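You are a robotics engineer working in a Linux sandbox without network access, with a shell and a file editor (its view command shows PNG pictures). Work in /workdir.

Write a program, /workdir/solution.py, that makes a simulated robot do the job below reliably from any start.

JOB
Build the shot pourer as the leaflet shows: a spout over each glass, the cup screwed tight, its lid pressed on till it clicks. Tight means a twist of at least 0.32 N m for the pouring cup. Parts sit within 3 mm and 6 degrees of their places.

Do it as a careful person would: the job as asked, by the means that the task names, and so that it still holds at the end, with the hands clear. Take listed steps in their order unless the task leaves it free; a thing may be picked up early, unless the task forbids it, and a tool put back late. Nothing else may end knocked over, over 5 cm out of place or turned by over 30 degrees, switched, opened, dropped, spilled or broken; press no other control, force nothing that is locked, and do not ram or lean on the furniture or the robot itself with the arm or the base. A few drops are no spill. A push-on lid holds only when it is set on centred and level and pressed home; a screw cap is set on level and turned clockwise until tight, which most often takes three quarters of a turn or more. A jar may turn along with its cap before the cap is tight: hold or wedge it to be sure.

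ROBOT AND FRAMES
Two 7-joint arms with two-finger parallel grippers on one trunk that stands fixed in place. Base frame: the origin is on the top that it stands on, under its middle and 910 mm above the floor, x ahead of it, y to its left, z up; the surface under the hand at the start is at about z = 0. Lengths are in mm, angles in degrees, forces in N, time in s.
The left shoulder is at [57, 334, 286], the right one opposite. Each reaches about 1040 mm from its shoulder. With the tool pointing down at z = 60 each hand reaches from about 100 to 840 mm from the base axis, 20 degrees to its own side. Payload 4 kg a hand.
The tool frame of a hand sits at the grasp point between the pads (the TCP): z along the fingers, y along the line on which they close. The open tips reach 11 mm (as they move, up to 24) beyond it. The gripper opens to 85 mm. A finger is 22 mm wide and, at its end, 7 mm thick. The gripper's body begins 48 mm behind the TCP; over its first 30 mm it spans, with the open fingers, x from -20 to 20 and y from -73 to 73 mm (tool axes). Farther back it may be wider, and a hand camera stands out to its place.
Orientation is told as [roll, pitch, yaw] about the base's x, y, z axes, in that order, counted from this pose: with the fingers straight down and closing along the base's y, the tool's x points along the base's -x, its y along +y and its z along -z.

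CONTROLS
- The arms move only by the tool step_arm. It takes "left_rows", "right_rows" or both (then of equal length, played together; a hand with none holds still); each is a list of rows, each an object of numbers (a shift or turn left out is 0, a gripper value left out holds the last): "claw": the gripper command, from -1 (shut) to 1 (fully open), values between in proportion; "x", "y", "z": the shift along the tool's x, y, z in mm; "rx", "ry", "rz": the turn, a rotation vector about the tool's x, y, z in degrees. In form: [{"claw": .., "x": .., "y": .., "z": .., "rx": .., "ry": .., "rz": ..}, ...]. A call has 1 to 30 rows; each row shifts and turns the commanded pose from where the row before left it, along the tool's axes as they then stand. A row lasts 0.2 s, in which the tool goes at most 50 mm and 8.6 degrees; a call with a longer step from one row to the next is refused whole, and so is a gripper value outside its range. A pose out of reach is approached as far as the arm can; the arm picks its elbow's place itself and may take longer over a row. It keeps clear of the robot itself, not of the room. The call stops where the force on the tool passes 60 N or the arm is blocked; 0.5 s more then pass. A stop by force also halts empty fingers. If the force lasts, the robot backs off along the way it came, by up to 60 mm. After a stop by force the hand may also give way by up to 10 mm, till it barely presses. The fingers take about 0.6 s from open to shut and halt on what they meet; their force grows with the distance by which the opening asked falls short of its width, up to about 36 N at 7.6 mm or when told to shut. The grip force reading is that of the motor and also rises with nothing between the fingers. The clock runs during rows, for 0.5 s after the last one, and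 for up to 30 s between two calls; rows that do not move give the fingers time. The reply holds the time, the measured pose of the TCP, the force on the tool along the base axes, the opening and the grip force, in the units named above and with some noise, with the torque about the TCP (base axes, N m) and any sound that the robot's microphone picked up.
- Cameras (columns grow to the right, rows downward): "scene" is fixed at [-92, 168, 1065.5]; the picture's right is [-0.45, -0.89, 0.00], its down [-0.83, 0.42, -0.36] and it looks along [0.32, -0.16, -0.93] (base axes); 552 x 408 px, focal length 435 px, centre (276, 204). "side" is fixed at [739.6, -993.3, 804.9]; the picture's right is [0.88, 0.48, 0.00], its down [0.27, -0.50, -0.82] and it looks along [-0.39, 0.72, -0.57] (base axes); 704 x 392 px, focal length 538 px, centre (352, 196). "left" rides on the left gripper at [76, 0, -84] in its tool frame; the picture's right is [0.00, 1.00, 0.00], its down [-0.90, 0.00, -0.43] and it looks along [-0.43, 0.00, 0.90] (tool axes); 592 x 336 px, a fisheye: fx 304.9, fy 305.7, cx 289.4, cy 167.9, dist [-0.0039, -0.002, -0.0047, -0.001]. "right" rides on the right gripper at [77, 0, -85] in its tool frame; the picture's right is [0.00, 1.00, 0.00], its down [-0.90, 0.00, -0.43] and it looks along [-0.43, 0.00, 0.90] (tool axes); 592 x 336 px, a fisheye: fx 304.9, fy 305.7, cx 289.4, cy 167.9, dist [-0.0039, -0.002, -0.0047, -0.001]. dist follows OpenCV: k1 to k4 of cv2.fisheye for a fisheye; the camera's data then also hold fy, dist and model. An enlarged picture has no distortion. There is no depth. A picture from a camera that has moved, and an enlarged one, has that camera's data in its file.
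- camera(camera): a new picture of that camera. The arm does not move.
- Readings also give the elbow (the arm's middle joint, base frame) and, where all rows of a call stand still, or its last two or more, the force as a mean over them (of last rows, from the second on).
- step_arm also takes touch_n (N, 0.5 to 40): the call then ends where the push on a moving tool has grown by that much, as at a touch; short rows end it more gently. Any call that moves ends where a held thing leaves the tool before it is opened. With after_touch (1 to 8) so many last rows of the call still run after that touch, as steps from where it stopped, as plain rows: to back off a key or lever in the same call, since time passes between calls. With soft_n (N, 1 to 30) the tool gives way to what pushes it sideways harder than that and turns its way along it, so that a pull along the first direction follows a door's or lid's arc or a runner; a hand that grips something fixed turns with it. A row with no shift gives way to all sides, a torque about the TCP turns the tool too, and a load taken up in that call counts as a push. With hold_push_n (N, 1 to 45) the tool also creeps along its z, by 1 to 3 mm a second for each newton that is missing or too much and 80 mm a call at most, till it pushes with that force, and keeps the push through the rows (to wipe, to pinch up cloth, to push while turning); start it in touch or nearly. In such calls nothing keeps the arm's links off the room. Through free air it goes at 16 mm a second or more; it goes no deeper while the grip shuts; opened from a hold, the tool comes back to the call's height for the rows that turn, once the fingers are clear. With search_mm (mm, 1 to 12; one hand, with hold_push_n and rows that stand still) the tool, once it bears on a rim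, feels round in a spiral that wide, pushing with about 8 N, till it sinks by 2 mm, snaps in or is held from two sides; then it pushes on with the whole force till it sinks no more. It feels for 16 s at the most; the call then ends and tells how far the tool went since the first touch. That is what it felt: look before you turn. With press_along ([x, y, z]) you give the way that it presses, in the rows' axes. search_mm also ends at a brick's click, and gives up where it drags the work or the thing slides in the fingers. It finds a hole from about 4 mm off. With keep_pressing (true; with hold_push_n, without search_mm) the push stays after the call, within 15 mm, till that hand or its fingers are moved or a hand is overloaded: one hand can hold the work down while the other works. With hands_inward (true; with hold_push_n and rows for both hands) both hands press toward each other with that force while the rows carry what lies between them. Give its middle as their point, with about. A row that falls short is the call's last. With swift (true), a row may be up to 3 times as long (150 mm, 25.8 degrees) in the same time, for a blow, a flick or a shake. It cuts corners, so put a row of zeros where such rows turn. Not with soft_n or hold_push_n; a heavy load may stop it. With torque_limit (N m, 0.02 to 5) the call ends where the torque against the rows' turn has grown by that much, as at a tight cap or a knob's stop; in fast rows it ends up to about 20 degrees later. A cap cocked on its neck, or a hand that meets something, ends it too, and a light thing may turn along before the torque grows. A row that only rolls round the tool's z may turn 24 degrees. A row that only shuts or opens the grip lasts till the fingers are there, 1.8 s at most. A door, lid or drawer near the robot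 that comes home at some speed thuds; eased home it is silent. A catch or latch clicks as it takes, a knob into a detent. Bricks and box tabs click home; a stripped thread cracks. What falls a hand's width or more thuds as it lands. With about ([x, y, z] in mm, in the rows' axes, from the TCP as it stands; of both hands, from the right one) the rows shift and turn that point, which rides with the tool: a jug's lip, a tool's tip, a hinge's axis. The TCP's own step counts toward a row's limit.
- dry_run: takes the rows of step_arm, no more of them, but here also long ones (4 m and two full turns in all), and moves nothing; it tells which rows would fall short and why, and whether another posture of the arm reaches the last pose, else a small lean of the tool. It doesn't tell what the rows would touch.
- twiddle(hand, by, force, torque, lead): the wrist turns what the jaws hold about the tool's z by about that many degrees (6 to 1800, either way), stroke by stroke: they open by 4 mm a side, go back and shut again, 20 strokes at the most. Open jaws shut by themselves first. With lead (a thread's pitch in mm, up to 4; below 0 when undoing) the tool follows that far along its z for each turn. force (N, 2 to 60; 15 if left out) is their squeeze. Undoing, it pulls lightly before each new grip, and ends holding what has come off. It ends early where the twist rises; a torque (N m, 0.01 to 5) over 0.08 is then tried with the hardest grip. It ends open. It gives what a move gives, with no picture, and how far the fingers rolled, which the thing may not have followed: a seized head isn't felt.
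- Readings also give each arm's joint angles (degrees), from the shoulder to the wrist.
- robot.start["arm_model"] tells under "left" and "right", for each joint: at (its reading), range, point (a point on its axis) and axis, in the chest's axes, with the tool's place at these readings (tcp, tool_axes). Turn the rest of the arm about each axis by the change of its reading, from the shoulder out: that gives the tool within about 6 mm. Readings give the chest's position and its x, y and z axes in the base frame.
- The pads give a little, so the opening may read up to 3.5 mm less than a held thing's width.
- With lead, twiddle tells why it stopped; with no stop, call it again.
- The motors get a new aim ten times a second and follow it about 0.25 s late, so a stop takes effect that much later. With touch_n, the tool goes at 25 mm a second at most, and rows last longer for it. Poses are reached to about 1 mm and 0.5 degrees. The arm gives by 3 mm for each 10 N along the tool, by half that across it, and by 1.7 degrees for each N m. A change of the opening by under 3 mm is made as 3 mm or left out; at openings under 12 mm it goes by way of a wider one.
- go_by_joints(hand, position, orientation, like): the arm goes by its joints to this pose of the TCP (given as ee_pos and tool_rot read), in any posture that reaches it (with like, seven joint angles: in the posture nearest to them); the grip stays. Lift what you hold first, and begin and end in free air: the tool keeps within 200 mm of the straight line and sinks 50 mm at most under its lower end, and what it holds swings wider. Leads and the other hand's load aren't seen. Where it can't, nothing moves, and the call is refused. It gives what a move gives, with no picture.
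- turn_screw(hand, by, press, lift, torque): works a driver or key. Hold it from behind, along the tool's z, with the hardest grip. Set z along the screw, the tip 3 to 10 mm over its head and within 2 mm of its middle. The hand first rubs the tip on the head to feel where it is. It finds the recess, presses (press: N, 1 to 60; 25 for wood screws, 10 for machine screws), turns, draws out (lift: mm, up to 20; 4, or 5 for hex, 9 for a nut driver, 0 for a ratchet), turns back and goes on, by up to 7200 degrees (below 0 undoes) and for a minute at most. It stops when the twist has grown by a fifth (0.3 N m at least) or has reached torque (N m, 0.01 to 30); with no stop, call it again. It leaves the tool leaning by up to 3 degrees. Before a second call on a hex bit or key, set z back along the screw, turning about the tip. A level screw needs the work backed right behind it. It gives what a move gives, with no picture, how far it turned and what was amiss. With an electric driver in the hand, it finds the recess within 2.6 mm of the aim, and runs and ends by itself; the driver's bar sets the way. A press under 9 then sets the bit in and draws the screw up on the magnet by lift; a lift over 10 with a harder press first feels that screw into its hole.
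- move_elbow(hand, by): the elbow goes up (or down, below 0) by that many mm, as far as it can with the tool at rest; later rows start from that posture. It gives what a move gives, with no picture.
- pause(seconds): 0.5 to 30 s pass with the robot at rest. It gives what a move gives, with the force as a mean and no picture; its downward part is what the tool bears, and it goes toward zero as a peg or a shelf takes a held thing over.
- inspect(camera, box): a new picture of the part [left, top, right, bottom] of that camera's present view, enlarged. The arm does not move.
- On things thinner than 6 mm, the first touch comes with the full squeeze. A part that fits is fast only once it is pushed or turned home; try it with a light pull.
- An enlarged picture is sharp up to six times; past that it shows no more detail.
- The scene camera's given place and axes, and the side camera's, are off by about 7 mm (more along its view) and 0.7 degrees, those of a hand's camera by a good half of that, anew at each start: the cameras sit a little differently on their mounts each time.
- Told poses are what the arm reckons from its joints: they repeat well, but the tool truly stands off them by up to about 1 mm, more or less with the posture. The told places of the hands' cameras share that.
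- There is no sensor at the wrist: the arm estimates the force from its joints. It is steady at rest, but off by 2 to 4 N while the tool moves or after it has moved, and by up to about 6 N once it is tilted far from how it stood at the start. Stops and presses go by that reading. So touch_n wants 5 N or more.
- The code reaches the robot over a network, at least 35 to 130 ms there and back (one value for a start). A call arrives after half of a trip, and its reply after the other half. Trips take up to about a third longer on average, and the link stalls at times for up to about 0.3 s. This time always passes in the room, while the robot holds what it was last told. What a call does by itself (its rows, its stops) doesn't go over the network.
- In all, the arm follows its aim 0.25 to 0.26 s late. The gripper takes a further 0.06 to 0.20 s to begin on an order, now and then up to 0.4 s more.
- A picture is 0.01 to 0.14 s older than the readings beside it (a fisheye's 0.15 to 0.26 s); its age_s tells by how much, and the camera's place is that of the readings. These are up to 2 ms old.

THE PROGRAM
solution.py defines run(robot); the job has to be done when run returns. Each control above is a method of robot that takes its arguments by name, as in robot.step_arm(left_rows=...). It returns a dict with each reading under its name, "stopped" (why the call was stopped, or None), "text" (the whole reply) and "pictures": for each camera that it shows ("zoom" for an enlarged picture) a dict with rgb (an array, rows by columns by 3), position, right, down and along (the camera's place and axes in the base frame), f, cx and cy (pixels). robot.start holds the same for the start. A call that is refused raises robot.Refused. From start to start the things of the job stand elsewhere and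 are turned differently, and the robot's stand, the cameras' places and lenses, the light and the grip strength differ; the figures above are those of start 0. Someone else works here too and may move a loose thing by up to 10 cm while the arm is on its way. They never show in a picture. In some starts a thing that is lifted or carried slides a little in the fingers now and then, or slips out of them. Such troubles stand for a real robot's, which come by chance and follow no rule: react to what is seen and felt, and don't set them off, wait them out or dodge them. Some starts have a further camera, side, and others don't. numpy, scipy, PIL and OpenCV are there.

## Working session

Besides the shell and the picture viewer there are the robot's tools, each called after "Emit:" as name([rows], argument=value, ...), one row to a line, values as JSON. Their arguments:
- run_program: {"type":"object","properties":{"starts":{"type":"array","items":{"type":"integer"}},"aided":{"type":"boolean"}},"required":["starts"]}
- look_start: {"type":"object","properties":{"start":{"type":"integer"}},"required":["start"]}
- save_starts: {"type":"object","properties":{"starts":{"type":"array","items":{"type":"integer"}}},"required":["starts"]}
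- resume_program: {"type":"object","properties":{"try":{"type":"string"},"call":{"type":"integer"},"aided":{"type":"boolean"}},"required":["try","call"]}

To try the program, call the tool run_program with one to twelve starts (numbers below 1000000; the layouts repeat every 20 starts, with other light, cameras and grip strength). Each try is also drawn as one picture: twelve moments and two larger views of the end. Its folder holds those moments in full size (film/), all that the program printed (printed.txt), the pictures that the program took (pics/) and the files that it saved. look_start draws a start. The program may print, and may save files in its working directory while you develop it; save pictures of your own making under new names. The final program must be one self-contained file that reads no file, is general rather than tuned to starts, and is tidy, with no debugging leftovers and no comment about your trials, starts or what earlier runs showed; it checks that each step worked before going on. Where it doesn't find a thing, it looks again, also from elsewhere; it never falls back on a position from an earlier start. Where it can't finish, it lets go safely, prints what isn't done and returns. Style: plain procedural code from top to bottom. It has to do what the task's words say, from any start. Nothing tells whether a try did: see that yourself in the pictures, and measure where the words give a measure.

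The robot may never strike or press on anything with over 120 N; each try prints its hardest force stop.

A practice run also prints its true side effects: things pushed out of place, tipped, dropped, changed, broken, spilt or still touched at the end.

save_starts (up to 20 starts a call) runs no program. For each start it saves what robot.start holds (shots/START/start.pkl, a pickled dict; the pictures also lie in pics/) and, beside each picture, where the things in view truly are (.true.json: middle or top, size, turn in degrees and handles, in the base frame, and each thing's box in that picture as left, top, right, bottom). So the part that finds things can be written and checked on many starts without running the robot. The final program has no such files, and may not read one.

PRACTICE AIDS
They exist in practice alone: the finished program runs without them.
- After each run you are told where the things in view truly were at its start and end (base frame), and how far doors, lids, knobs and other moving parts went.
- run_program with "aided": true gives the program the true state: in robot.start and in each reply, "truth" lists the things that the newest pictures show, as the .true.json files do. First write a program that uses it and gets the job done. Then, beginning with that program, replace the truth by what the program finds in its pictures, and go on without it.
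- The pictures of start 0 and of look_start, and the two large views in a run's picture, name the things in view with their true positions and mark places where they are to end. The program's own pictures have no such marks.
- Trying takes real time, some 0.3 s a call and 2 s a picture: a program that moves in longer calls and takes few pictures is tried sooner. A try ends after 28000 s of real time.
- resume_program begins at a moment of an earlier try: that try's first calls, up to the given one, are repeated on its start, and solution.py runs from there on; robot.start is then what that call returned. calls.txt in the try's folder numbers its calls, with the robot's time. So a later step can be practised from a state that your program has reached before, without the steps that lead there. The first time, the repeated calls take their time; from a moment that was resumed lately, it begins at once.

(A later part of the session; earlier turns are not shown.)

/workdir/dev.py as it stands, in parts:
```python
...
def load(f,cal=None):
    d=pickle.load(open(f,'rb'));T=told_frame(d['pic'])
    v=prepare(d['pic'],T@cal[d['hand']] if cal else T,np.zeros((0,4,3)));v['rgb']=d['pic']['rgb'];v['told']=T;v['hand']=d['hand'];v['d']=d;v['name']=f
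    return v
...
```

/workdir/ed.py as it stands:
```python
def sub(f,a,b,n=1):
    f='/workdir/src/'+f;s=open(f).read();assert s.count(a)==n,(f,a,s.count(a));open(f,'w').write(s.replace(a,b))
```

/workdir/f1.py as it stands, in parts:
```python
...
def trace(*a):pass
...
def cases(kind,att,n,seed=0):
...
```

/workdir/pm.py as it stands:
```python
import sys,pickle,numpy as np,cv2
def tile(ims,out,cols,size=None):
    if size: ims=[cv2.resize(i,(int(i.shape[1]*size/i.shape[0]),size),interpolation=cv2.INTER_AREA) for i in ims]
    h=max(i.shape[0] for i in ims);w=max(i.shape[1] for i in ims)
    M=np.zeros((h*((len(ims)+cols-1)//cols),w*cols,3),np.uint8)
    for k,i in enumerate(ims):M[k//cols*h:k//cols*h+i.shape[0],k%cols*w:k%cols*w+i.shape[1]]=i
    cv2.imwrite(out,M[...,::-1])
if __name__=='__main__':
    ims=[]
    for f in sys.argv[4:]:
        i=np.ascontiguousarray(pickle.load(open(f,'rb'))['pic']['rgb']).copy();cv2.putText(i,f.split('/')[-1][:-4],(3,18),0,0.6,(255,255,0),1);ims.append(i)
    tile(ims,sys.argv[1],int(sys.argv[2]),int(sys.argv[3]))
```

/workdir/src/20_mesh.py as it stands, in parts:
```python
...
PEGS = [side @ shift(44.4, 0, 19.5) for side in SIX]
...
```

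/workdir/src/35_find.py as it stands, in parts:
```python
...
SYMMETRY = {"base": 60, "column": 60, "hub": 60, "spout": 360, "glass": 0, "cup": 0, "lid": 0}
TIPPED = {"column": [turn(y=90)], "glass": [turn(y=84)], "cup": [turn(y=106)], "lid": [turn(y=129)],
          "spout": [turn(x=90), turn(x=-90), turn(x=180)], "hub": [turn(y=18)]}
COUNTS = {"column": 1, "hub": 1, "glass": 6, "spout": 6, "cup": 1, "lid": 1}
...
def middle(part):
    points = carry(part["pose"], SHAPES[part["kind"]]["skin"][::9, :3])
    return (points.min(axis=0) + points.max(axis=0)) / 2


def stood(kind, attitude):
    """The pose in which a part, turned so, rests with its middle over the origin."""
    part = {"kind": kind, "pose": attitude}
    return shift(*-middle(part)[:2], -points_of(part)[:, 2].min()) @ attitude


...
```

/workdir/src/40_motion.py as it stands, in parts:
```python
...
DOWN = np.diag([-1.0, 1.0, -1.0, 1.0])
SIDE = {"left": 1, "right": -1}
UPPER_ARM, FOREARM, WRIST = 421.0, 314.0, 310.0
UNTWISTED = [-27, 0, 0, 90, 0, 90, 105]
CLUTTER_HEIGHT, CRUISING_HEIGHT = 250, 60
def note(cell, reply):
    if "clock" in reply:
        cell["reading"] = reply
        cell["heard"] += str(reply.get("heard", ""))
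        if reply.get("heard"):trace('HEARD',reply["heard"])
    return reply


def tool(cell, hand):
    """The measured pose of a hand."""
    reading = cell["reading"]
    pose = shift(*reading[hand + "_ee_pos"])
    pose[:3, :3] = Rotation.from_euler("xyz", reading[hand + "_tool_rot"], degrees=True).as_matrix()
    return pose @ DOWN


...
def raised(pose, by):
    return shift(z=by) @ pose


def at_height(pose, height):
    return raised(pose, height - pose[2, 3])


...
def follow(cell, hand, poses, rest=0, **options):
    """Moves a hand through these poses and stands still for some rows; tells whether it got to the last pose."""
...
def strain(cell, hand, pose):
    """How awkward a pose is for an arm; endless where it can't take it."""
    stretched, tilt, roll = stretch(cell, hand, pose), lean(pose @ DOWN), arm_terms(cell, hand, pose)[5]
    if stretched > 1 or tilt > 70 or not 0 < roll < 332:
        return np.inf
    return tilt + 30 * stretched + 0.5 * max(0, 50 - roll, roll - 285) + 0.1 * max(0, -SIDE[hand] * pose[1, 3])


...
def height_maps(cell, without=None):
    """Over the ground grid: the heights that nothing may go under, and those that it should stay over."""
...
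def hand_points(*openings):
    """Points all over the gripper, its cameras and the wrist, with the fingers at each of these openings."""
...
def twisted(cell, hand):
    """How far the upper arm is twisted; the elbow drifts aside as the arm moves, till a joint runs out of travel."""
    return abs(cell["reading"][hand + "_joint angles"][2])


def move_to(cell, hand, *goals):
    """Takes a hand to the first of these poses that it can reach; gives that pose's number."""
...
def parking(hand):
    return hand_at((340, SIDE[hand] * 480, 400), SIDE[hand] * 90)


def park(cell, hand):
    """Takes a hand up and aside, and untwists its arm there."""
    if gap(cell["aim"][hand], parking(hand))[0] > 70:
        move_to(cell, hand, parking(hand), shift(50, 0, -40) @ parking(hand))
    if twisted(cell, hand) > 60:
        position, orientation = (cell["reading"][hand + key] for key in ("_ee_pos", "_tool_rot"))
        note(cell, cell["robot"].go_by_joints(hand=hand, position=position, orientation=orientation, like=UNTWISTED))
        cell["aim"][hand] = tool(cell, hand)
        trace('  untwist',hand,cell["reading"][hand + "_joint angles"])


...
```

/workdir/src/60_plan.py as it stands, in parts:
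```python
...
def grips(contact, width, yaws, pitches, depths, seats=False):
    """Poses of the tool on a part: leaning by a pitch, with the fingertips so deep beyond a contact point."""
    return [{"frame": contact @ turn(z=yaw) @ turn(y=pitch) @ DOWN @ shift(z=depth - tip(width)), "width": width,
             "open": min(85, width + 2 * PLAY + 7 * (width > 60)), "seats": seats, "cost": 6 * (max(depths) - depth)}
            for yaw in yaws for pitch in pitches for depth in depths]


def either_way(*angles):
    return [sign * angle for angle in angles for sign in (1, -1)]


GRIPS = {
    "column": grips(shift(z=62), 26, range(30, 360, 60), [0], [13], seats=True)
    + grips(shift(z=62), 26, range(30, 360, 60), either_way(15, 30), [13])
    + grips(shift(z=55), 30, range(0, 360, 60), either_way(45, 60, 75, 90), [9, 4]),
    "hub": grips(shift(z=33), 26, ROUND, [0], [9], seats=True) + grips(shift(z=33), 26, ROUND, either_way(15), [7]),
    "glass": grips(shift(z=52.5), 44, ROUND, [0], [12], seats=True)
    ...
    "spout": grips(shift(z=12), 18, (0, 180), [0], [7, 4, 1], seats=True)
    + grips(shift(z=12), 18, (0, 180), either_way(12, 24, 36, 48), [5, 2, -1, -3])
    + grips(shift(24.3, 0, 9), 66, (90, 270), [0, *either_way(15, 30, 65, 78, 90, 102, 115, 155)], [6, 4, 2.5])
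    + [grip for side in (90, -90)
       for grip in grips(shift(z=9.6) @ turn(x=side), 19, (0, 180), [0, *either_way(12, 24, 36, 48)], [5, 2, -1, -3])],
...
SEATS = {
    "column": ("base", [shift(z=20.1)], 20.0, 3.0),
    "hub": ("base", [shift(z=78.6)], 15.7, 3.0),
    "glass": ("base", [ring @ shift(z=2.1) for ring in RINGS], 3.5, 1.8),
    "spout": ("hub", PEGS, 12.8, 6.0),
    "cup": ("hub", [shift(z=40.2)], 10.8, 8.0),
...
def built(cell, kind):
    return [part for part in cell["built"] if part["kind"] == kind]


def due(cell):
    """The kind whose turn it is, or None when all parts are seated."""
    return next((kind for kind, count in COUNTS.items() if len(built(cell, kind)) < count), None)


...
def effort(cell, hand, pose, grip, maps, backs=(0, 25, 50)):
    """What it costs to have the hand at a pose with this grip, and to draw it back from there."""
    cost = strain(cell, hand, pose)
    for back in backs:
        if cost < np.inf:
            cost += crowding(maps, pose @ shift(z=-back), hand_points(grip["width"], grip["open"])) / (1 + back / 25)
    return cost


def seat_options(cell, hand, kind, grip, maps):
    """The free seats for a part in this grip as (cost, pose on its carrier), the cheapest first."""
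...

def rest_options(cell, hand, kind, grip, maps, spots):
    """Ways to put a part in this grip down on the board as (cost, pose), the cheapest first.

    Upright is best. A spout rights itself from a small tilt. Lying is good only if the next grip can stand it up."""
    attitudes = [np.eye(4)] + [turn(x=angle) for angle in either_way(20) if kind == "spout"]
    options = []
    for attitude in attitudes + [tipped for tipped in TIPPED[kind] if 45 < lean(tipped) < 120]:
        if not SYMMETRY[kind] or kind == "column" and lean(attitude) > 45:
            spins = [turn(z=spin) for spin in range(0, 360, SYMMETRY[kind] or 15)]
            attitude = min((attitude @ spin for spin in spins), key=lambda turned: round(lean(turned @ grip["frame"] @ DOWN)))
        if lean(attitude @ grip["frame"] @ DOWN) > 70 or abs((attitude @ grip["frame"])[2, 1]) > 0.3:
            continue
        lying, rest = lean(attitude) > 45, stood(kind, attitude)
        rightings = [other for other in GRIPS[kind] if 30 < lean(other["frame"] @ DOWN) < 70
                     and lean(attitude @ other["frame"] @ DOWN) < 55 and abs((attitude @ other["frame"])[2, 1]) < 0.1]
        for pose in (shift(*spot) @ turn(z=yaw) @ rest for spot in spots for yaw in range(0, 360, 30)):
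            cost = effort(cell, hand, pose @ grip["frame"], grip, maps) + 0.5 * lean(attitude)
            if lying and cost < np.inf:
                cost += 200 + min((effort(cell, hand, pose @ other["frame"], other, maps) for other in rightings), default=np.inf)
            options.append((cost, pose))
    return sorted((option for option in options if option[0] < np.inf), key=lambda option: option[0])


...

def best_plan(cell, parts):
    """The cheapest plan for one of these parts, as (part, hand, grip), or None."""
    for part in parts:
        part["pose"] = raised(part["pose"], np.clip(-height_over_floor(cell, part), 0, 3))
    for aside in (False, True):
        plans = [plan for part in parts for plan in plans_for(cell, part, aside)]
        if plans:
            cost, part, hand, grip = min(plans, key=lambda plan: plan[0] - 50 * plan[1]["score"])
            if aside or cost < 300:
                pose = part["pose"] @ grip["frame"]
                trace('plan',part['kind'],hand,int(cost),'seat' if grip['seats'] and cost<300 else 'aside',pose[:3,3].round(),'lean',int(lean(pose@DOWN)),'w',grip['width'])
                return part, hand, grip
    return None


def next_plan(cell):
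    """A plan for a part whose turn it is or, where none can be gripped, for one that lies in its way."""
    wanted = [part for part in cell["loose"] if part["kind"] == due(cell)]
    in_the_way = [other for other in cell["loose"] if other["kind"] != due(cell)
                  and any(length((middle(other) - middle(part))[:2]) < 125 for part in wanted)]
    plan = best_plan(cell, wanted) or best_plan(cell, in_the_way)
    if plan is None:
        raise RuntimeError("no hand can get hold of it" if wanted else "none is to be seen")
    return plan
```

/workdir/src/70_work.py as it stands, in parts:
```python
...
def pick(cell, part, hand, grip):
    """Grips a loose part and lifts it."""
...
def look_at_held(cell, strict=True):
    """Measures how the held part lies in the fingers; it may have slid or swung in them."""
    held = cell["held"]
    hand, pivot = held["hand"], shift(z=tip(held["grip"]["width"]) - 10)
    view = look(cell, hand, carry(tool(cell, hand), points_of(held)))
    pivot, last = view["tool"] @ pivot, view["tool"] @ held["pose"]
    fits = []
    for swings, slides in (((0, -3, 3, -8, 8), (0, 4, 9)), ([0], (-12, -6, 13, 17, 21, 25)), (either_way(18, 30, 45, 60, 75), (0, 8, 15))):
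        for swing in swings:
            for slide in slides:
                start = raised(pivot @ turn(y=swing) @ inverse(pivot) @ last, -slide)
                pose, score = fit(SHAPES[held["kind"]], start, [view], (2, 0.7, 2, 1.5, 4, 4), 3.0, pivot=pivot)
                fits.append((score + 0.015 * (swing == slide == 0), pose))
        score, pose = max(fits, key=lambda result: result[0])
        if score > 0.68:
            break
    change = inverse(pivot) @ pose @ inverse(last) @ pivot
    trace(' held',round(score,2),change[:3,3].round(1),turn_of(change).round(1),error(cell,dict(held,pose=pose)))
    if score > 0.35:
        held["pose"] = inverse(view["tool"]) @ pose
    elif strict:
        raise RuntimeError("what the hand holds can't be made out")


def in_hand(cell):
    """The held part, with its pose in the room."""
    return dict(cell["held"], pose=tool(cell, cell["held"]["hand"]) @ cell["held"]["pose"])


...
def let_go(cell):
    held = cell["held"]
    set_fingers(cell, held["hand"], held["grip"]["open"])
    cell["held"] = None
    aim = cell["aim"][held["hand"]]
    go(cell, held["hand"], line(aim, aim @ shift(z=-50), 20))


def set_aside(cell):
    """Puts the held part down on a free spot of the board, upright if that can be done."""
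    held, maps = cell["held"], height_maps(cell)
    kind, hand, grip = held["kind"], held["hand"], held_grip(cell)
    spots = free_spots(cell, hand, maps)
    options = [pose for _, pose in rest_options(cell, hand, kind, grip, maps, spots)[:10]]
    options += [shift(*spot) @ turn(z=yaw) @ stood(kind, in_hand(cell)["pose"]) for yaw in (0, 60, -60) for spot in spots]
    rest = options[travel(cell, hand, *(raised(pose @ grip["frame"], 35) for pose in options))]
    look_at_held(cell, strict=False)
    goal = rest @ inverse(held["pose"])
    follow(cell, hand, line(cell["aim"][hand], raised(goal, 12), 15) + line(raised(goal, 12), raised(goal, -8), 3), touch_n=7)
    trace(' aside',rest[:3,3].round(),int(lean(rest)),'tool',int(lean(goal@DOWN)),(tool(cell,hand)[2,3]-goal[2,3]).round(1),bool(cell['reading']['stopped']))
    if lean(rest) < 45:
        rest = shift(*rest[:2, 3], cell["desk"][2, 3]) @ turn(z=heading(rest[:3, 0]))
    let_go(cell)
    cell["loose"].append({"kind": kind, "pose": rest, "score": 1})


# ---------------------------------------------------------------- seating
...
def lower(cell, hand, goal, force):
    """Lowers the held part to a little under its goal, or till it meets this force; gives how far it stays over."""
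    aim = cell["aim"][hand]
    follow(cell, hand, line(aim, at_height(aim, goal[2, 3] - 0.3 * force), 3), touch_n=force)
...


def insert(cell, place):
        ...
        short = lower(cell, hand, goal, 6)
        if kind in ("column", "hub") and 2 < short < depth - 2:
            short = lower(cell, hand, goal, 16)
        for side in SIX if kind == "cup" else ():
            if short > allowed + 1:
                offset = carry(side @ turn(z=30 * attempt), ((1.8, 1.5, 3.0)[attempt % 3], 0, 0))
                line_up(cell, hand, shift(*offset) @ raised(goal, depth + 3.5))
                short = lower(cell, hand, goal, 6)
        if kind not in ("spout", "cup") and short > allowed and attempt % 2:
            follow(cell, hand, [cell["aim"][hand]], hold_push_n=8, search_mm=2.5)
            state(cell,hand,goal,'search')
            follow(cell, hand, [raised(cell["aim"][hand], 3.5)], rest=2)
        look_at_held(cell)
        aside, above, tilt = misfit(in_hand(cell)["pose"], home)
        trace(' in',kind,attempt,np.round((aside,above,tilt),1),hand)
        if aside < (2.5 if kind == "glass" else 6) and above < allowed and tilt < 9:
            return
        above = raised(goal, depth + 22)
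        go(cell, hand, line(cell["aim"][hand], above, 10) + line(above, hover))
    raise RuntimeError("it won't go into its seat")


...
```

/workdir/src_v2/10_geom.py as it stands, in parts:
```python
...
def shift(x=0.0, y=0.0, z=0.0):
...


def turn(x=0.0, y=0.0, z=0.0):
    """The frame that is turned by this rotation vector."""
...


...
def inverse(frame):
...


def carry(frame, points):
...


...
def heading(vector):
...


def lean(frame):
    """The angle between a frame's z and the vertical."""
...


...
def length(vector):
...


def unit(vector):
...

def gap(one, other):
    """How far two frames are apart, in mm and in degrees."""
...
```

```bash
cd /workdir && grep -n "elbow\|untwist\|MISHAP\|dry" runs/020_start54/trace.txt | cut -c1-260 | head -40; grep -c untwist runs/020_start*/trace.txt runs/019_start*/trace.txt
```

```text
1:0 p0   elbow right [-99.7, 10.4, -83.3, 87.5, 10.2, 91.3, 106.6] [ 0.4 -0.4 -0.5]
2:0 p0   untwist right [-36.8, 0.7, -8.6, 89.0, 0.2, 90.2, 118.3]
3:40 p4   elbow right [19.2, 15.8, -18.7, 87.8, -9.6, 82.2, 110.1] [1.1 0.5 2. ]
117:358 p73   elbow right [52.0, 24.9, 33.1, 120.0, -20.2, 41.6, -87.9] [ 0.3  0.6 -0.3]
139:420 p84   elbow right [-33.5, 57.0, -7.8, 131.7, 40.4, -71.4, 12.6] [-0.6  0.4  0.9]
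143:433 p85   elbow right [-2.7, 30.4, 10.4, 83.9, 174.4, -66.2, -150.9] [-1.   0.   0.4]
159:471 p93   elbow right [-12.8, 17.6, 12.2, 111.9, 175.7, -50.9, -119.1] [0.1 0.2 1.2]
175:505 p101   elbow right [17.0, 11.2, 41.4, 123.6, 170.6, -48.3, -59.8] [0.7 0.9 0.8]
182:525 p104   elbow right [92.2, 78.9, 121.2, 113.1, 113.7, -112.7, -174.9] [ 1.4 -0.8 -0.8]
185:525 p106 dry right [316. -40. 144.]  1: joint 6, 7 at its end (1 is at the shoulder); short by 6.0 mm and 5.0 degrees; another posture of the arm reaches the last pose)
192:536 p109 dry right [315. -40. 144.]  1: joint 6, 7 at its end (1 is at the shoulder); short by 6.0 mm and 4.0 degrees; another posture of the arm reaches the last pose)
199:548 p112 dry right [312. -36. 152.]  1: joint 6, 7 at its end (1 is at the shoulder); short by 4.0 mm and 3.0 degrees; another posture of the arm reaches the last pose)
200:548 p112 dry right [299. -66. 152.]  3: the arm would meet the robot's body; short by 7.0 mm and 6.0 degrees; another posture of the arm reaches the last pose)
201:548 p112 MISHAP spout the arm can't tilt it over its peg 
203:559 p113   elbow right [62.2, 9.4, 105.4, 90.5, 170.9, -92.1, -46.9] [0.4 0.2 0.4]
204:559 p113 MISHAP spout it found no way there; nothing moved Traceback (most recent call last):
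231:560 p114 MISHAP spout it found no way there; nothing moved Traceback (most recent call last):
258:563 p115 MISHAP spout it found no way there; nothing moved Traceback (most recent call last):
285:565 p116 MISHAP spout it found no way there; nothing moved Traceback (most recent call last):
312:567 p117 MISHAP spout it found no way there; nothing moved Traceback (most recent call last):
339:569 p118 MISHAP spout it found no way there; nothing moved Traceback (most recent call last):
366:572 p119 MISHAP spout it found no way there; nothing moved Traceback (most recent call last):
393:574 p120 MISHAP spout it found no way there; nothing moved Traceback (most recent call last):
420:576 p121 MISHAP spout it found no way there; nothing moved Traceback (most recent call last):
447:578 p122 MISHAP spout it found no way there; nothing moved Traceback (most recent call last):
474:580 p123 MISHAP spout it found no way there; nothing moved Traceback (most recent call last):
501:583 p124 MISHAP spout it found no way there; nothing moved Traceback (most recent call last):
528:585 p125 MISHAP spout it found no way there; nothing moved Traceback (most recent call last):
555:587 p126 MISHAP spout it found no way there; nothing moved Traceback (most recent call last):
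582:589 p127 MISHAP spout it found no way there; nothing moved Traceback (most recent call last):
runs/020_start43/trace.txt:0
runs/020_start46/trace.txt:0
runs/020_start47/trace.txt:0
runs/020_start50/trace.txt:0
runs/020_start54/trace.txt:1
runs/020_start55/trace.txt:1
runs/020_start56/trace.txt:1
runs/020_start57/trace.txt:0
runs/019_start28/trace.txt:1
runs/019_start30/trace.txt:17
runs/019_start31/trace.txt:1
runs/019_start32/trace.txt:2
runs/019_start33/trace.txt:8
runs/019_start34/trace.txt:30
runs/019_start35/trace.txt:8
runs/019_start36/trace.txt:5
```

```bash
cd /workdir && python sm.py 020 | cut -c1-700; cat xhead.py; cat callno.sh; du -sh runs; df -h . | tail -1
```

```text
020_start43 2817s CO HU GLx5 ![glass the left hand has no way to its work]p76 asidep88 gl#p97x2 GL sp#p111 SP sp#p122 SP ![slip]p126 SP ![slip]p144 asidep156x2 SP ![slip]p170 asidep182x13 ![slip]p232 asidep244x7 ![slip]p270 asidep282x8 ![slip]p312 asidep324x13 ![slip]p374 asidep386x6
020_start46 1052s CO asidep28 HU GLx6 SPx2 asidep104 SP ![slip]p115 ![spout the left hand has no way to its work]p125x2 asidep145 SP asidep157 SP asidep169 SP CU <snap> LI
020_start47 988s CO ![slip]p26 HU GLx4 ![glass the fingers did not close on it]p76 ![glass the right hand has no way to its work]p85x14
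020_start50 1298s CO asidep28 hu#p37x5 ![hub it won't go into its seat]p49 asidep51 HU GLx5 gl#p118 GL SPx2 asidep140 SP ![slip]p150 asidep162x3 SP asidep182 SP ![spout no hand can get hold of it]p190x14
020_start54 591s co#p25 CO HU GLx2 gl#p60 GLx2 gl#p79 GL asidep85 GL SP sp#p110 ![spout the arm can't tilt it over its peg]p112 ![spout it found no way there; nothing moved Traceback (most recent call last):]p113x15
020_start55 2571s CO HU GLx5 asidep80 GL SP sp#p105x2 SPx3 asidep130 SP asidep142x55
020_start56 980s CO asidep28 HU GLx6 SPx2 sp#p110 SPx3 ![slip]p134 asidep146 sp#p155 SP CU ![lid the fingers did not close on it]p176 <snap> LI
020_start57 2406s CO asidep28 HU GLx5 asidep82 GL SP ![slip]p101 SPx3 asidep137x4 ![slip]p151 asidep163x50

def resume(robot,run,n):
    cell=pickle.load(open(f'/workdir/runs/{run}/p{n}.pkl','rb'))['cell']
    cell['robot']=robot
    if 'clock' in robot.start and 'left_ee_pos' in robot.start:cell['reading']=robot.start
    if 'lens' not in cell:
        import json
        cell['lens']={h:dict(json.load(open(f'/workdir/runs/{run}/pics/000_{h}.json')),rows=336) for h in SIDE}
    DBG['cell']=cell
    return cell
def truths(cell,hand,names=('pouring cup','brass hub','marble base','walnut column')):
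    r=cell['robot'].camera(camera='scene')
    trace('   T',[(t['name'][-3:],t['centre'],t.get('turn'),t.get('tilt'),t['size'][2]) for t in r.get('truth',[]) if t['name'] in names])
# usage: callno.sh run picture-number
grep inspect runs/$1/calls.txt | sed -n "$2p"
12G	runs
/dev/vda        252G   14G   68G  17% /
```

```bash
cd /workdir && cp -r src src_v3 && cat > /tmp/a.py <<'EOF'
from dev import *
s=pickle.load(open('/workdir/shots/0/start.pkl','rb'))
print(s['arm_model']['right'])
def posed(hand,angles):
    model=s['arm_model'][hand];pose=shift(*s['chest position'])
    for point,axis,at,angle in zip(model['point'],model['axis'],model['at'],angles):
        pose=pose@shift(*point)@turn(*np.multiply(axis,angle-at))@inverse(shift(*point))
    end=shift(*model['tcp']);end[:3,:3]=np.transpose(model['tool_axes'])
    return pose@end
for h in SIDE:
    p=posed(h,UNTWISTED);print(h,p.round(2),gap(p,parking(h)))
for q0 in ([62.2, 9.4, 105.4, 90.5, 170.9, -92.1, -46.9],[92.2, 78.9, 121.2, 113.1, 113.7, -112.7, -174.9],[-99.7, 10.4, -83.3, 87.5, 10.2, 91.3, 106.6],[-2.7, 30.4, 10.4, 83.9, 174.4, -66.2, -150.9]):
    print(q0)
    for q in np.linspace(q0,UNTWISTED,7):
        p=posed('right',q);print('  ',p[:3,3].round(),p[:3,2].round(2))
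EOF
python /tmp/a.py 2>&1 || (cp /tmp/a.py g6.py; python g6.py); sh callno.sh 020_start54 113; grep -n "go_by_joints" runs/020_start54/calls.txt | head -3; ls x*.py; tail -30 x6.py
```

```text
{'at': [3.97, 23.47, -36.06, 87.92, 14.22, 73.32, 138.05], 'range': [[-175.0, 175.0], [-126.0, 126.0], [-175.0, 175.0], [2.0, 145.0], [-175.0, 175.0], [-117.0, 117.0], [-175.0, 175.0]], 'point': [[60.0, -330.0, -128.3], [60.4, -335.4, 0.0], [144.4, -335.9, 193.0], [224.2, -325.2, 387.5], [369.0, -187.1, 328.9], [444.4, -119.2, 298.3], [444.2, -119.4, 130.8]], 'axis': [[0.0, 0.0, 1.0], [-0.0693, 0.9976, 0.0], [-0.3973, -0.0276, -0.9173], [-0.5947, 0.769, 0.2345], [-0.7129, -0.6392, 0.2884], [-0.6678, 0.7444, -0.0008], [0.0006, 0.0016, 1.0]], 'slides': [False, False, False, False, False, False, False], 'tcp': [444.1, -119.6, -11.2], 'tool_axes': [[-1.0, 0.0009, 0.0006], [0.0009, 1.0, -0.0016], [-0.0006, -0.0016, -1.0]]}
left [[  0.21  -0.98   0.   340.66]
 [ -0.98  -0.21   0.   471.6 ]
 [ -0.    -0.    -1.   397.12]
 [  0.     0.     0.     1.  ]] (np.float64(8.907174228745758), np.float64(12.004977707713467))
right [[   0.21    0.98   -0.    340.71]
 [   0.98   -0.21    0.   -471.39]
 [   0.     -0.     -1.    397.1 ]
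 [   0.      0.      0.      1.  ]] (np.float64(9.11539673013576), np.float64(11.990855983103028))
[62.2, 9.4, 105.4, 90.5, 170.9, -92.1, -46.9]
   [ 340. -480.  400.] [-0.  0. -1.]
   [ 551. -481.  459.] [ 0.64  0.03 -0.77]
   [ 652. -548.  598.] [ 0.94 -0.16 -0.3 ]
   [ 616. -675.  670.] [ 0.83 -0.56 -0.05]
   [ 510. -750.  599.] [ 0.5  -0.81 -0.29]
   [ 414. -675.  460.] [ 0.21 -0.6  -0.77]
   [ 341. -471.  397.] [-0.  0. -1.]
[92.2, 78.9, 121.2, 113.1, 113.7, -112.7, -174.9]
   [318. -54. 170.] [ 0.01  0.   -1.  ]
   [ 557. -121.  176.] [ 0.4   0.14 -0.91]
   [ 728. -276.  243.] [ 0.77  0.   -0.64]
   [ 745. -502.  314.] [ 0.78 -0.42 -0.47]
   [ 617. -650.  329.] [ 0.43 -0.67 -0.61]
   [ 465. -622.  333.] [ 0.13 -0.45 -0.89]
   [ 341. -471.  397.] [-0.  0. -1.]
[-99.7, 10.4, -83.3, 87.5, 10.2, 91.3, 106.6]
   [ 340. -480.  399.] [-0.  0. -1.]
   [ 342. -478.  389.] [-0.04  0.   -1.  ]
   [ 343. -476.  383.] [-0.06  0.   -1.  ]
   [ 344. -475.  382.] [-0.06 -0.01 -1.  ]
   [ 343. -473.  385.] [-0.06 -0.01 -1.  ]
   [ 342. -472.  390.] [-0.03 -0.01 -1.  ]
   [ 341. -471.  397.] [-0.  0. -1.]
[-2.7, 30.4, 10.4, 83.9, 174.4, -66.2, -150.9]
   [ 554. -410.  211.] [-0. -0. -1.]
   [ 710. -379.  316.] [ 0.6   0.17 -0.78]
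   [ 777. -473.  475.] [ 0.92 -0.07 -0.38]
   [ 712. -625.  561.] [ 0.83 -0.52 -0.21]
   [ 568. -709.  523.] [ 0.48 -0.77 -0.43]
   [ 431. -647.  431.] [ 0.16 -0.56 -0.81]
   [ 341. -471.  397.] [-0.  0. -1.]
380 553.1 s inspect
5:5 10.8 s go_by_joints
x1.py
x2.py
x3.py
x4.py
x5.py
x6.py
xhead.py
xlib.py
def run(robot):
    cell=new_cell(robot);DBG['cell']=cell
    def show(n,h):
        r=cell['reading'];print(n,h,round(r['clock'],1),r[h+'_joint angles'],r[h+'_ee_pos'],r[h+'_tool_rot'],r[h+'_elbow'],r.get('stopped'))
    for h in SIDE:
        show('start',h)
        note(cell,robot.move_elbow(hand=h,by=300));show('up',h);print(cell['reading']['text'][:200])
        follow(cell,h,[cell['aim'][h]],rest=1);show('still',h)
        park(cell,h);show('park',h)
        r=cell['reading']
        b=heading(tool(cell,h)[:3,3]-cell['shoulder'][h])
        try:
            note(cell,robot.go_by_joints(hand=h,position=r[h+'_ee_pos'],orientation=r[h+'_tool_rot'],like=[-SIDE[h]*b,5,0,90,0,85,100]));show('joints',h);print(cell['reading']['text'][:200])
        except robot.Refused as e:print(e)
        follow(cell,h,[cell['aim'][h]],rest=1);show('still',h)
        move_to(cell,h,hand_at((340,-SIDE[h]*60,200),SIDE[h]*70));show('work',h)
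        note(cell,robot.move_elbow(hand=h,by=300));show('up',h)
        follow(cell,h,[cell['aim'][h]],rest=1);show('still',h)
        move_to(cell,h,hand_at((250,SIDE[h]*300,120),SIDE[h]*170));show('work',h)
        note(cell,robot.move_elbow(hand=h,by=300));show('up',h)
        park(cell,h);show('park',h)
```

```bash
cd /workdir && grep -n -A14 "did not close on it" runs/020_start47/trace.txt | cut -c1-240 | head -30; grep -B12 "did not close on it" runs/020_start47/trace.txt | cut -c1-200; grep -A6 " p8[3-5] " runs/020_start47/trace.txt | cut -c1-240 | head -14
```

```text
111:389 p76 MISHAP glass the fingers did not close on it 
112-408 p84  carrier 0.59 [-0.5  0.4 -0.1] [-0.2  0.1  0.1] 0.2
113-408 p84 survey [441. -30.] [('cu', 82, 448, -255, 0), ('sp', 61, 145, -283, 89), ('sp', 83, 253, -424, 0), ('sp', 89, 201, -390, 0), ('sp', 46, 147, -31, 90), ('sp', 84, 334, -458, 9), ('sp', 86, 346, -230, 0), ('li', 78, 461, -386, 2),
114-408 p84 plan glass right 96 seat [227. 350.  71.] lean 0 w 44
115-435 p85  high (0.68, 0.86) e[-1.2  0.1 -1.1] t0/0
116-435 p85 plan glass right 74 seat [227. 350.  71.] lean 0 w 44
117-435 p85 MISHAP glass the right hand has no way to its work 
118-447 p87   elbow right [28.1, -7.9, 43.6, 95.0, 1.5, 91.8, 105.0] [0.  0.8 0. ]
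119-454 p93  carrier 0.65 [ 0.3 -0.3  1. ] [-0.3  1.2 -0.7] 1.1
120-454 p93 survey [441. -30.] [('cu', 66, 448, -254, 0), ('sp', 90, 333, -457, 9), ('sp', 50, 146, -281, 0), ('sp', 85, 253, -424, 10), ('sp', 91, 201, -390, 3), ('sp', 91, 345, -229, 0), ('sp', 52, 144, -31, 90), ('li', 72, 461, -387, 0),
121-454 p93 plan glass right 96 seat [228. 350.  71.] lean 0 w 44
122-483 p94  high (0.72, 0.85) e[-1.3  0.  -0.8] t0/0
123-483 p94 plan glass right 73 seat [227. 350.  71.] lean 0 w 44
124-483 p94 MISHAP glass the right hand has no way to its work 
125-498 p96   elbow right [18.5, -14.4, 42.0, 106.1, 5.9, 86.3, 111.9] [-0.7  0.2 -0.9]
362 p71   line 1 [-0.12 -0.11 -0.02]
364 p71   lower6 [ 0.  -0.7  0.7] [0.5, -1.4, 3.0] [0.11, -0.05, -0.06] 43.2 TOUCH 
364 p72  held 0.82 [-0.  0. -0.] [-0.1 -0.1 -0. ] e[-0.9 -0.3  0.1] t0/0
364 p72  in glass 0 [0.7 0.7 0. ] left
367 p73  carrier 0.69 [ 0.2  0.1 -0. ] [-0.  0.  0.] 0.1
367 p74  SEATED glass 0.78 [1.  0.8 0.3] e[-1.4 -0.1  0.5] t0/0
367 p74 plan glass right 57 seat [228. 268.  72.] lean 0 w 44
379 p75  high (0.73, 0.86) e[-1.2 -0.  -0.5] t0/0
379 p75 plan glass right 37 seat [229. 268.  71.] lean 0 w 44
382 p76  close (0.85, 0.94) (0.8, 0.94) e[-1.2 -0.1  0.4] t0/0 e[-1.2 -0.1  0.4] t0/0
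382 p76 plan glass right 34 seat [229. 268.  72.] lean 0 w 44
388 p76  grip 0.0 [0.3 0.1]
389 p76 MISHAP glass the fingers did not close on it 
408 p84  carrier 0.59 [-0.5  0.4 -0.1] [-0.2  0.1  0.1] 0.2
408 p84 survey [441. -30.] [('cu', 82, 448, -255, 0), ('sp', 61, 145, -283, 89), ('sp', 83, 253, -424, 0), ('sp', 89, 201, -390, 0), ('sp', 46, 147, -31, 90), ('sp', 84, 334, -458, 9), ('sp', 86, 346, -230, 0), ('li', 78, 461, -386, 2), ('g
408 p84 plan glass right 96 seat [227. 350.  71.] lean 0 w 44
435 p85  high (0.68, 0.86) e[-1.2  0.1 -1.1] t0/0
435 p85 plan glass right 74 seat [227. 350.  71.] lean 0 w 44
435 p85 MISHAP glass the right hand has no way to its work 
447 p87   elbow right [28.1, -7.9, 43.6, 95.0, 1.5, 91.8, 105.0] [0.  0.8 0. ]
454 p93  carrier 0.65 [ 0.3 -0.3  1. ] [-0.3  1.2 -0.7] 1.1
454 p93 survey [441. -30.] [('cu', 66, 448, -254, 0), ('sp', 90, 333, -457, 9), ('sp', 50, 146, -281, 0), ('sp', 85, 253, -424, 10), ('sp', 91, 201, -390, 3), ('sp', 91, 345, -229, 0), ('sp', 52, 144, -31, 90), ('li', 72, 461, -387, 0), ('g
454 p93 plan glass right 96 seat [228. 350.  71.] lean 0 w 44
483 p94  high (0.72, 0.85) e[-1.3  0.  -0.8] t0/0
483 p94 plan glass right 73 seat [227. 350.  71.] lean 0 w 44
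```

```bash
cd /workdir && cat > e1.py <<'EOF'
from ed import sub
# attitudes
sub('35_find.py','''"spout": [turn(x=90), turn(x=-90), turn(x=180)], "hub": [turn(y=18)]}''',
 '''"hub": [turn(y=18)],
          "spout": [turn(y=-90), turn(y=6.5) @ turn(x=90), turn(y=6.5) @ turn(x=-90), turn(y=2) @ turn(x=180)]}''')
sub('35_find.py','''"lid": [turn(y=129)],
          "hub"''','''"lid": [turn(y=129)], "hub"''')
# grips
sub('60_plan.py','''    + grips(shift(z=12), 18, (0, 180), either_way(12, 24, 36, 48), [5, 2, -1, -3])
    + grips(shift(24.3, 0, 9), 66, (90, 270), [0, *either_way(15, 30, 65, 78, 90, 102, 115, 155)], [6, 4, 2.5])
''','''    + grips(shift(z=12), 18, (0, 180), either_way(12, 24, 36, 48, 60, 75, 90), [5, 2, -1, -3])
    + grips(shift(z=9), 18, (0, 180), [180, *either_way(126, 138, 156)], [5, 2, -1, -3])
    + grips(shift(24.3, 0, 9), 66, (90, 270), [0, *either_way(8, 15, 30)], [6, 4, 2.5])
''')
sub('60_plan.py','''    cost = strain(cell, hand, pose)
    for back in backs:''','''    cost = max(strain(cell, hand, pose), strain(cell, hand, pose @ shift(z=-backs[-1])))
    for back in backs:''')
s=open('/workdir/src/60_plan.py').read()
a=s.index('def rest_options');b=s.index('def best_plan')
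s=s[:a]+'''def turns_needed(kind, pose):
    """How often a part has to be turned over to stand upright. A lying spout is first stood on its back."""
    return 0 if lean(pose) < 45 else 2 if kind == "spout" and pose[2, 0] < 0.7 else 1


def suits(rest, grip):
    """Whether a part that rests so on a bare top can be taken, or left, in this grip."""
    pose = rest @ grip["frame"]
    lowest = carry(pose, hand_points(grip["width"], grip["open"]))[:, 2].min()
    return lean(pose @ DOWN) < 65 and abs(pose[2, 1]) < 0.15 and lowest > 1


def free_rests(cell, hand, kind, maps):
    """Poses for a part on free spots of the board, as (cost, pose); lying only where the next grip can turn it on."""
    rests = [stood(kind, attitude) for attitude in [np.eye(4)] + [tipped for tipped in TIPPED[kind] if 45 < lean(tipped) < 120]]
    places = [shift(*spot) @ turn(z=yaw) for spot in free_spots(cell, hand, maps) for yaw in range(0, 360, 30)]
    options = [(0, place @ rests[0]) for place in places]
    for rest in rests[1:]:
        better = [other for other in rests if turns_needed(kind, other) < turns_needed(kind, rest)]
        onward = [grip for grip in GRIPS[kind] if suits(rest, grip) and any(suits(other, grip) for other in better)]
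        for pose in (place @ rest for place in places):
            cost = min((effort(cell, hand, pose @ grip["frame"], grip, maps) for grip in onward), default=np.inf)
            options += [(250 * turns_needed(kind, rest) + cost, pose)] if cost < np.inf else []
    return options


def rest_options(cell, hand, kind, grip, maps, rests):
    """Those of these rests in which a part in this grip can be left, as (cost, pose), the cheapest first."""
    spins, options = [turn(z=spin) for spin in range(0, 360, SYMMETRY[kind] or 15)], []
    for cost, pose in rests:
        if lean(pose) > 45:
            pose = pose @ min(spins, key=lambda spin: pose[2] @ spin @ grip["frame"][:, 2])
        if abs(pose[2] @ grip["frame"][:, 1]) < 0.3:
            options.append((cost + effort(cell, hand, pose @ grip["frame"], grip, maps), pose))
    return sorted((option for option in options if option[0] < np.inf), key=lambda option: option[0])


def pick_options(cell, hand, part, maps):
    """The grips in which a hand can take a part as (cost, grip), the cheapest first. What has failed costs more."""
    options = []
    for grip in GRIPS[part["kind"]]:
        pose = part["pose"] @ grip["frame"]
        if pose[2, 2] < -0.4 and abs(pose[2, 1]) < 0.45:
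            distance, angle = gap(cell["aim"][hand], pose)
            cost = effort(cell, hand, pose, grip, maps) + grip["cost"] + 0.03 * distance + 0.08 * angle
            for distance, angle in (gap(pose, tried) for other, tried in cell["failed"] if other == hand):
                cost += 60 * (distance < 30) + 120 * (distance < 15 and angle < 20)
            options.append((cost, grip))
    return sorted((option for option in options if option[0] < np.inf), key=lambda option: option[0])


def plans_for(cell, part, aside):
    """Ways to take a part as (cost, part, hand, grip): so as to seat it at once or, if asked for, to set it aside."""
    kind, maps, plans = part["kind"], height_maps(cell, without=part), []
    for hand in SIDE:
        picks = pick_options(cell, hand, part, maps)
        for cost, grip in [pick for pick in picks if pick[1]["seats"]][:6]:
            plans += [(cost + more, part, hand, grip) for more, _ in seat_options(cell, hand, kind, grip, maps)[:1]]
        rests = free_rests(cell, hand, kind, maps) if aside and picks else []
        for cost, grip in picks:
            cheaper = min((plan[0] for plan in plans), default=np.inf) - 300 - cost
            options = rest_options(cell, hand, kind, grip, maps, [rest for rest in rests if rest[0] < cheaper])
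            plans += [(300 + cost + more, part, hand, grip) for more, _ in options[:1]]
    return plans


'''+s[b:]
a=s.index('def next_plan')
s=s[:a]+'''def hemmed_in(cell, part):
    """Whether a part lies so near the base that no hand could grip it once the hub, glasses and spouts stand."""
    base = cell["built"][0]
    way = (middle(part) - base["pose"][:3, 3]) * (1, 1, 0)
    if length(way) > 250 or part["kind"] not in ("spout", "cup", "lid"):
        return False
    nearer = shift(*5 * unit(way)) @ base["pose"]
    seats = [("glass", seat) for seat in SEATS["glass"][1]] + [("hub", seat) for seat in SEATS["hub"][1]]
    seats += [("spout", seats[-1][1] @ peg) for peg in PEGS]
    maps = height_maps(dict(cell, loose=[], built=[base] + [{"kind": kind, "pose": nearer @ seat} for kind, seat in seats]))
    return not any(pick_options(cell, hand, part, maps) for hand in SIDE)


def next_plan(cell):
    """A plan for a part that is about to be hemmed in, else for one whose turn it is, else for one in its way."""
    early = [part for part in cell["loose"] if not built(cell, "hub") and hemmed_in(cell, part)]
    wanted = [part for part in cell["loose"] if part["kind"] == due(cell)]
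    in_the_way = [other for other in cell["loose"] if other["kind"] != due(cell)
                  and any(length((middle(other) - middle(part))[:2]) < 125 for part in wanted)]
    plan = best_plan(cell, early) or best_plan(cell, wanted) or best_plan(cell, in_the_way)
    if plan is None:
        raise RuntimeError("no hand can get hold of it" if wanted else "none is to be seen")
    return plan


'''
open('/workdir/src/60_plan.py','w').write(s)
sub('70_work.py','''    spots = free_spots(cell, hand, maps)
    options = [pose for _, pose in rest_options(cell, hand, kind, grip, maps, spots)[:10]]
    options += [shift(*spot) @ turn(z=yaw) @ stood(kind, in_hand(cell)["pose"]) for yaw in (0, 60, -60) for spot in spots]
''','''    options = [pose for _, pose in rest_options(cell, hand, kind, grip, maps, free_rests(cell, hand, kind, maps))[:10]]
    options += [shift(*spot) @ turn(z=yaw) @ stood(kind, in_hand(cell)["pose"])
                for spot in free_spots(cell, hand, maps) for yaw in (0, 60, -60)]
''')
sub('70_work.py','''    if lean(rest) < 45:
        rest = shift(*rest[:2, 3], cell["desk"][2, 3]) @ turn(z=heading(rest[:3, 0]))
    let_go(cell)
    cell["loose"].append({"kind": kind, "pose": rest, "score": 1})
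''','''    cell["loose"].append({"kind": kind, "pose": rest, "score": 1})
    let_go(cell)
''')
# held prior
sub('70_work.py','''                fits.append((score + 0.015 * (swing == slide == 0), pose))''',
'''                fits.append((score - 0.002 * sum(gap(pose, last)), pose))''')
# search
sub('70_work.py','''        if kind not in ("spout", "cup") and short > allowed and attempt % 2:''','''        if kind not in ("spout", "cup") and short > allowed and attempt:''')
sub('70_work.py','''            follow(cell, hand, [raised(cell["aim"][hand], 3.5)], rest=2)
''','''            follow(cell, hand, [raised(cell["aim"][hand], 3.5)], rest=2)
            lower(cell, hand, goal, 10)
''')
# untwist
s=open('/workdir/src/40_motion.py').read()
a=s.index('def park(');
s=s[:a]+'''def flipped(cell, hand):
    """Whether the wrist is bent backward; it gets so on passing close to being stretched out."""
    return cell["reading"][hand + "_joint angles"][5] < 0


def posed(cell, hand, angles):
    """The tool's pose at these joint angles."""
    start = cell["robot"].start
    model, pose = start["arm_model"][hand], shift(*start["chest position"])
    for point, axis, at, angle in zip(model["point"], model["axis"], model["at"], angles):
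        pose = pose @ shift(*point) @ turn(*np.multiply(axis, angle - at)) @ inverse(shift(*point))
    end = shift(*model["tcp"])
    end[:3, :3] = np.transpose(model["tool_axes"])
    return pose @ end


def untwist(cell, hand):
    """Takes a raised arm into its parking posture by its joints. A flipped wrist is stretched out on the way."""
    now = cell["reading"][hand + "_joint angles"]
    stretched = [[*now[:5], -25, now[6]], [*PARKED[:5], 25, PARKED[6]]] if flipped(cell, hand) else []
    for angles in stretched + [PARKED]:
        pose = posed(cell, hand, angles) @ DOWN
        orientation = Rotation.from_matrix(pose[:3, :3]).as_euler("xyz", degrees=True)
        try:
            note(cell, cell["robot"].go_by_joints(hand=hand, position=pose[:3, 3].tolist(), orientation=orientation.tolist(), like=angles))
        except cell["robot"].Refused as refusal:
            print(f"The {hand} arm could not be untwisted: {refusal}")
        trace('  untwist',hand,cell["reading"][hand + "_joint angles"])
    cell["aim"][hand] = tool(cell, hand)


def park(cell, hand):
    """Takes a hand up and aside, and untwists its arm there."""
    if gap(cell["aim"][hand], parking(hand))[0] > 70:
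        move_to(cell, hand, parking(hand), shift(50, 0, -40) @ parking(hand), at_height(cell["aim"][hand], 380))
    if gap(cell["aim"][hand], parking(hand))[0] > 70 or twisted(cell, hand) > 60 or flipped(cell, hand):
        untwist(cell, hand)


def travel(cell, hand, *goals):
    """Like move_to, with the other hand sent out of the way first."""
    park(cell, "left" if hand == "right" else "right")
    if twisted(cell, hand) > 70 or flipped(cell, hand) and lean(goals[0] @ DOWN) < 35:
        park(cell, hand)
    return move_to(cell, hand, *goals)


'''
s=s.replace('UNTWISTED = [-27, 0, 0, 90, 0, 90, 105]','PARKED = [-27, 0, 0, 90, 0, 90, 105]')
open('/workdir/src/40_motion.py','w').write(s)
EOF
python e1.py && sh build.sh && python -c "import solution" && cat > f8.py <<'EOF'
from f1 import *
import dev
kind=sys.argv[1];att=([np.eye(4)]+TIPPED[kind])[int(sys.argv[2])];n=int(sys.argv[3])
cnt=collections.Counter();t=time.time();slow=0
for c,p in cases(kind,att,n,1):
    rng=np.random.default_rng(0);dy=c['desk'][1,3]
    extra=[dict(kind=k,pose=shift(x,dy+y,9),score=1) for k,x,y in (('cup',440,-230),('lid',440,-370),('spout',290,-370),('spout',220,-280))]
    c['loose']+=[e for e in extra if length(middle(e)-middle(p))>110]
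    log=[(*middle(p)[:2].round().astype(int).tolist(),int(dy),int(heading(p['pose'][:3,0])))]
    for step in range(6):
        t0=time.time();pl=best_plan(c,[p]);slow=max(slow,time.time()-t0)
        if pl is None:log.append('none');break
        _,h,g=pl;l0=int(lean(p['pose']@g['frame']@DOWN));c2=dict(c,loose=[q for q in c['loose'] if q is not p]);m=height_maps(c2)
        if seat_options(c2,h,kind,g,m):log.append('seat');break
        p['pose']=rest_options(c2,h,kind,g,m,free_rests(c2,h,kind,m))[0][1]
        log.append((turns_needed(kind,p['pose']),l0,int(lean(p['pose']@g['frame']@DOWN))))
    cnt[(len(log)-2,log[-1] if isinstance(log[-1],str) else 'loop')]+=1
    if log[-1]!='seat' or len(sys.argv)>4:print(log)
print(kind,sys.argv[2],dict(cnt),round(time.time()-t),'s','slowest',round(slow,1))
EOF
python f8.py spout 2 12 v
```

```text
[(201, -254, -33, -89), (2, 5, 5), (1, 42, 54), (0, 30, 59), 'seat']
[(372, 200, -57, -139), (1, 54, 42), (0, 30, 59), 'seat']
[(145, 205, 70, -53), (2, 8, 18), (1, 42, 54), (0, 30, 59), 'seat']
[(321, 251, 15, 53), (1, 54, 42), (0, 30, 59), 'seat']
[(439, -233, 54, 29), (2, 5, 5), (1, 42, 54), (0, 30, 59), 'seat']
[(233, -396, 60, -127), (2, 30, 41), (1, 42, 54), (0, 30, 59), 'seat']
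[(375, 323, 37, -13), (1, 42, 54), (0, 30, 59), 'seat']
[(359, -501, -59, -117), (2, 6, 6), (2, 6, 6), (2, 6, 6), (2, 6, 6), (2, 6, 6), (2, 6, 6)]
[(216, 321, 71, 76), (1, 42, 54), (0, 42, 48), 'seat']
[(273, -114, 56, -111), (2, 6, 6), (1, 42, 54), (0, 30, 59), 'seat']
[(291, -421, -54, -132), (1, 42, 54), (0, 30, 59), 'seat']
[(467, 104, -20, -68), (2, 5, 5), (1, 42, 54), (0, 30, 59), 'seat']
spout 2 {(3, 'seat'): 6, (2, 'seat'): 5, (5, 'loop'): 1} 55 s slowest 1.5
```

```bash
cd /workdir && python - <<'EOF'
from ed import sub
sub('40_motion.py','''    return tilt + 30 * stretched''','''    return tilt + 2 * max(0, tilt - 50) + 30 * stretched''')
EOF
cat > g6.py <<'EOF'
from f1 import *
kind='spout'
c,p=cases(kind,TIPPED[kind][1],12,1)[7];dy=c['desk'][1,3]
extra=[dict(kind=k,pose=shift(x,dy+y,9),score=1) for k,x,y in (('cup',440,-230),('lid',440,-370),('spout',290,-370),('spout',220,-280))]
c['loose']+=[e for e in extra if length(middle(e)-middle(p))>110]
for step in range(2):
    pl=plans_for(c,p,True);print([(int(x[0]),x[2],int(lean(p['pose']@x[3]['frame']@DOWN))) for x in pl])
    _,_,h,g=min(pl,key=lambda x:x[0]);c2=dict(c,loose=[q for q in c['loose'] if q is not p]);m=height_maps(c2)
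    R=free_rests(c2,h,kind,m);print(free_spots(c2,h,m),[(int(a),turns_needed(kind,b)) for a,b in R if a])
    o=rest_options(c2,h,kind,g,m,R)[0];p['pose']=o[1];print(o[0],middle(p))
    m=height_maps(c,without=p);print([(int(a),int(lean(p['pose']@b['frame']@DOWN))) for a,b in pick_options(c,h,p,m)])
EOF
python g6.py
```

```text
[(885, 'right', 5), (889, 'right', 6), (881, 'right', 6), (914, 'right', 18)]
[array([ 347.5, -415. ,    9. ]), array([ 305., -255.,    9.]), array([ 252.5, -245. ,    9. ])] [(281, 1), (290, 1), (281, 1), (280, 1), (280, 1), (309, 1), (280, 1), (302, 1), (302, 1), (349, 1), (292, 1), (297, 1), (300, 1), (542, 2), (558, 2), (542, 2), (560, 2), (565, 2), (542, 2), (542, 2), (558, 2), (542, 2), (561, 2), (565, 2), (542, 2)]
549.0 [ 347.5  -415.     18.75]
[(25, 6), (38, 18), (43, 6), (56, 18), (61, 6), (68, 30), (73, 6), (74, 18), (85, 18), (86, 30), (98, 30), (98, 42), (110, 42)]
[(874, 'right', 6)]
[array([ 347.5, -415. ,    9. ]), array([ 305., -255.,    9.]), array([ 252.5, -245. ,    9. ])] [(281, 1), (290, 1), (281, 1), (280, 1), (280, 1), (309, 1), (280, 1), (302, 1), (302, 1), (349, 1), (292, 1), (297, 1), (300, 1), (542, 2), (558, 2), (542, 2), (560, 2), (565, 2), (542, 2), (542, 2), (558, 2), (542, 2), (561, 2), (565, 2), (542, 2)]
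549.0 [ 347.5  -415.     18.75]
[(25, 6), (38, 18), (43, 6), (56, 18), (61, 6), (68, 30), (73, 6), (74, 18), (85, 18), (86, 30), (98, 30), (98, 42), (110, 42)]
```

```bash
cd /workdir && python - <<'EOF'
from ed import sub
sub('60_plan.py','''            cost = min((effort(cell, hand, pose @ grip["frame"], grip, maps) for grip in onward), default=np.inf)
            options += [(250 * turns_needed(kind, rest) + cost, pose)] if cost < np.inf else []
''','''            cost = min([200] + [effort(cell, hand, pose @ grip["frame"], grip, maps) for grip in onward])
            options.append((350 * turns_needed(kind, rest) + cost, pose))
''')
sub('60_plan.py','''as (cost, pose); lying only where the next grip can turn it on."""''','''as (cost, pose). If it must lie, then best where it can be turned on."""''')
EOF
(python f8.py spout 2 40; python f8.py spout 4 12; python f8.py spout 1 12 ) > v/o1.txt 2>&1 &
(python f8.py glass 1 20; python f8.py cup 1 8;python f8.py lid 1 8; python f8.py column 1 8; python f8.py spout 3 30) > v/o2.txt 2>&1; wait; cat v/o1.txt v/o2.txt
```

```text
[(136, -364, -60, 69), 'none']
[(126, -401, -11, 77), 'none']
[(146, -287, 24, 99), 'none']
spout 2 {(3, 'seat'): 21, (2, 'seat'): 15, (4, 'seat'): 1, (0, 'none'): 3} 186 s slowest 1.8
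[(201, -255, -33, -89), 'none']
[(142, 204, 70, -53), 'none']
[(439, -235, 54, 29), 'none']
[(232, -396, 60, -127), 'none']
[(359, -500, -59, -117), 'none']
[(273, -113, 56, -111), 'none']
[(291, -419, -54, -132), 'none']
[(464, 104, -20, -68), 'none']
spout 4 {(0, 'none'): 8, (2, 'seat'): 4} 27 s slowest 2.0
spout 1 {(1, 'seat'): 10, (2, 'seat'): 2} 26 s slowest 1.5
[(227, -399, 60, 59), 'none']
[(469, 102, -20, -68), 'none']
glass 1 {(2, 'seat'): 4, (1, 'seat'): 14, (0, 'none'): 2} 42 s slowest 1.1
[(201, -255, -33, 90), 'none']
[(137, 208, 70, 122), 'none']
[(437, -242, 54, -150), 'none']
[(238, -392, 60, 56), 'none']
[(375, 330, 37, 166), 'none']
[(366, -498, -59, 54), 'none']
cup 1 {(0, 'none'): 6, (1, 'seat'): 2} 3 s slowest 0.3
[(201, -255, -33, 90), 'none']
[(370, 200, -57, 40), 'none']
[(144, 203, 70, 127), 'none']
[(324, 250, 15, -126), 'none']
[(440, -233, 54, -150), 'none']
[(228, -399, 60, 54), 'none']
[(375, 322, 37, 166), 'none']
[(356, -501, -59, 61), 'none']
lid 1 {(0, 'none'): 8} 2 s slowest 0.2
[(230, -398, 60, 41), 'none']
column 1 {(2, 'seat'): 3, (1, 'seat'): 4, (0, 'none'): 1} 10 s slowest 0.7
[(138, -365, -60, 69), 'none']
[(128, -402, -11, 77), 'none']
[(148, -286, 24, 99), 'none']
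spout 3 {(3, 'seat'): 15, (2, 'seat'): 8, (4, 'seat'): 4, (0, 'none'): 3} 150 s slowest 1.8
```

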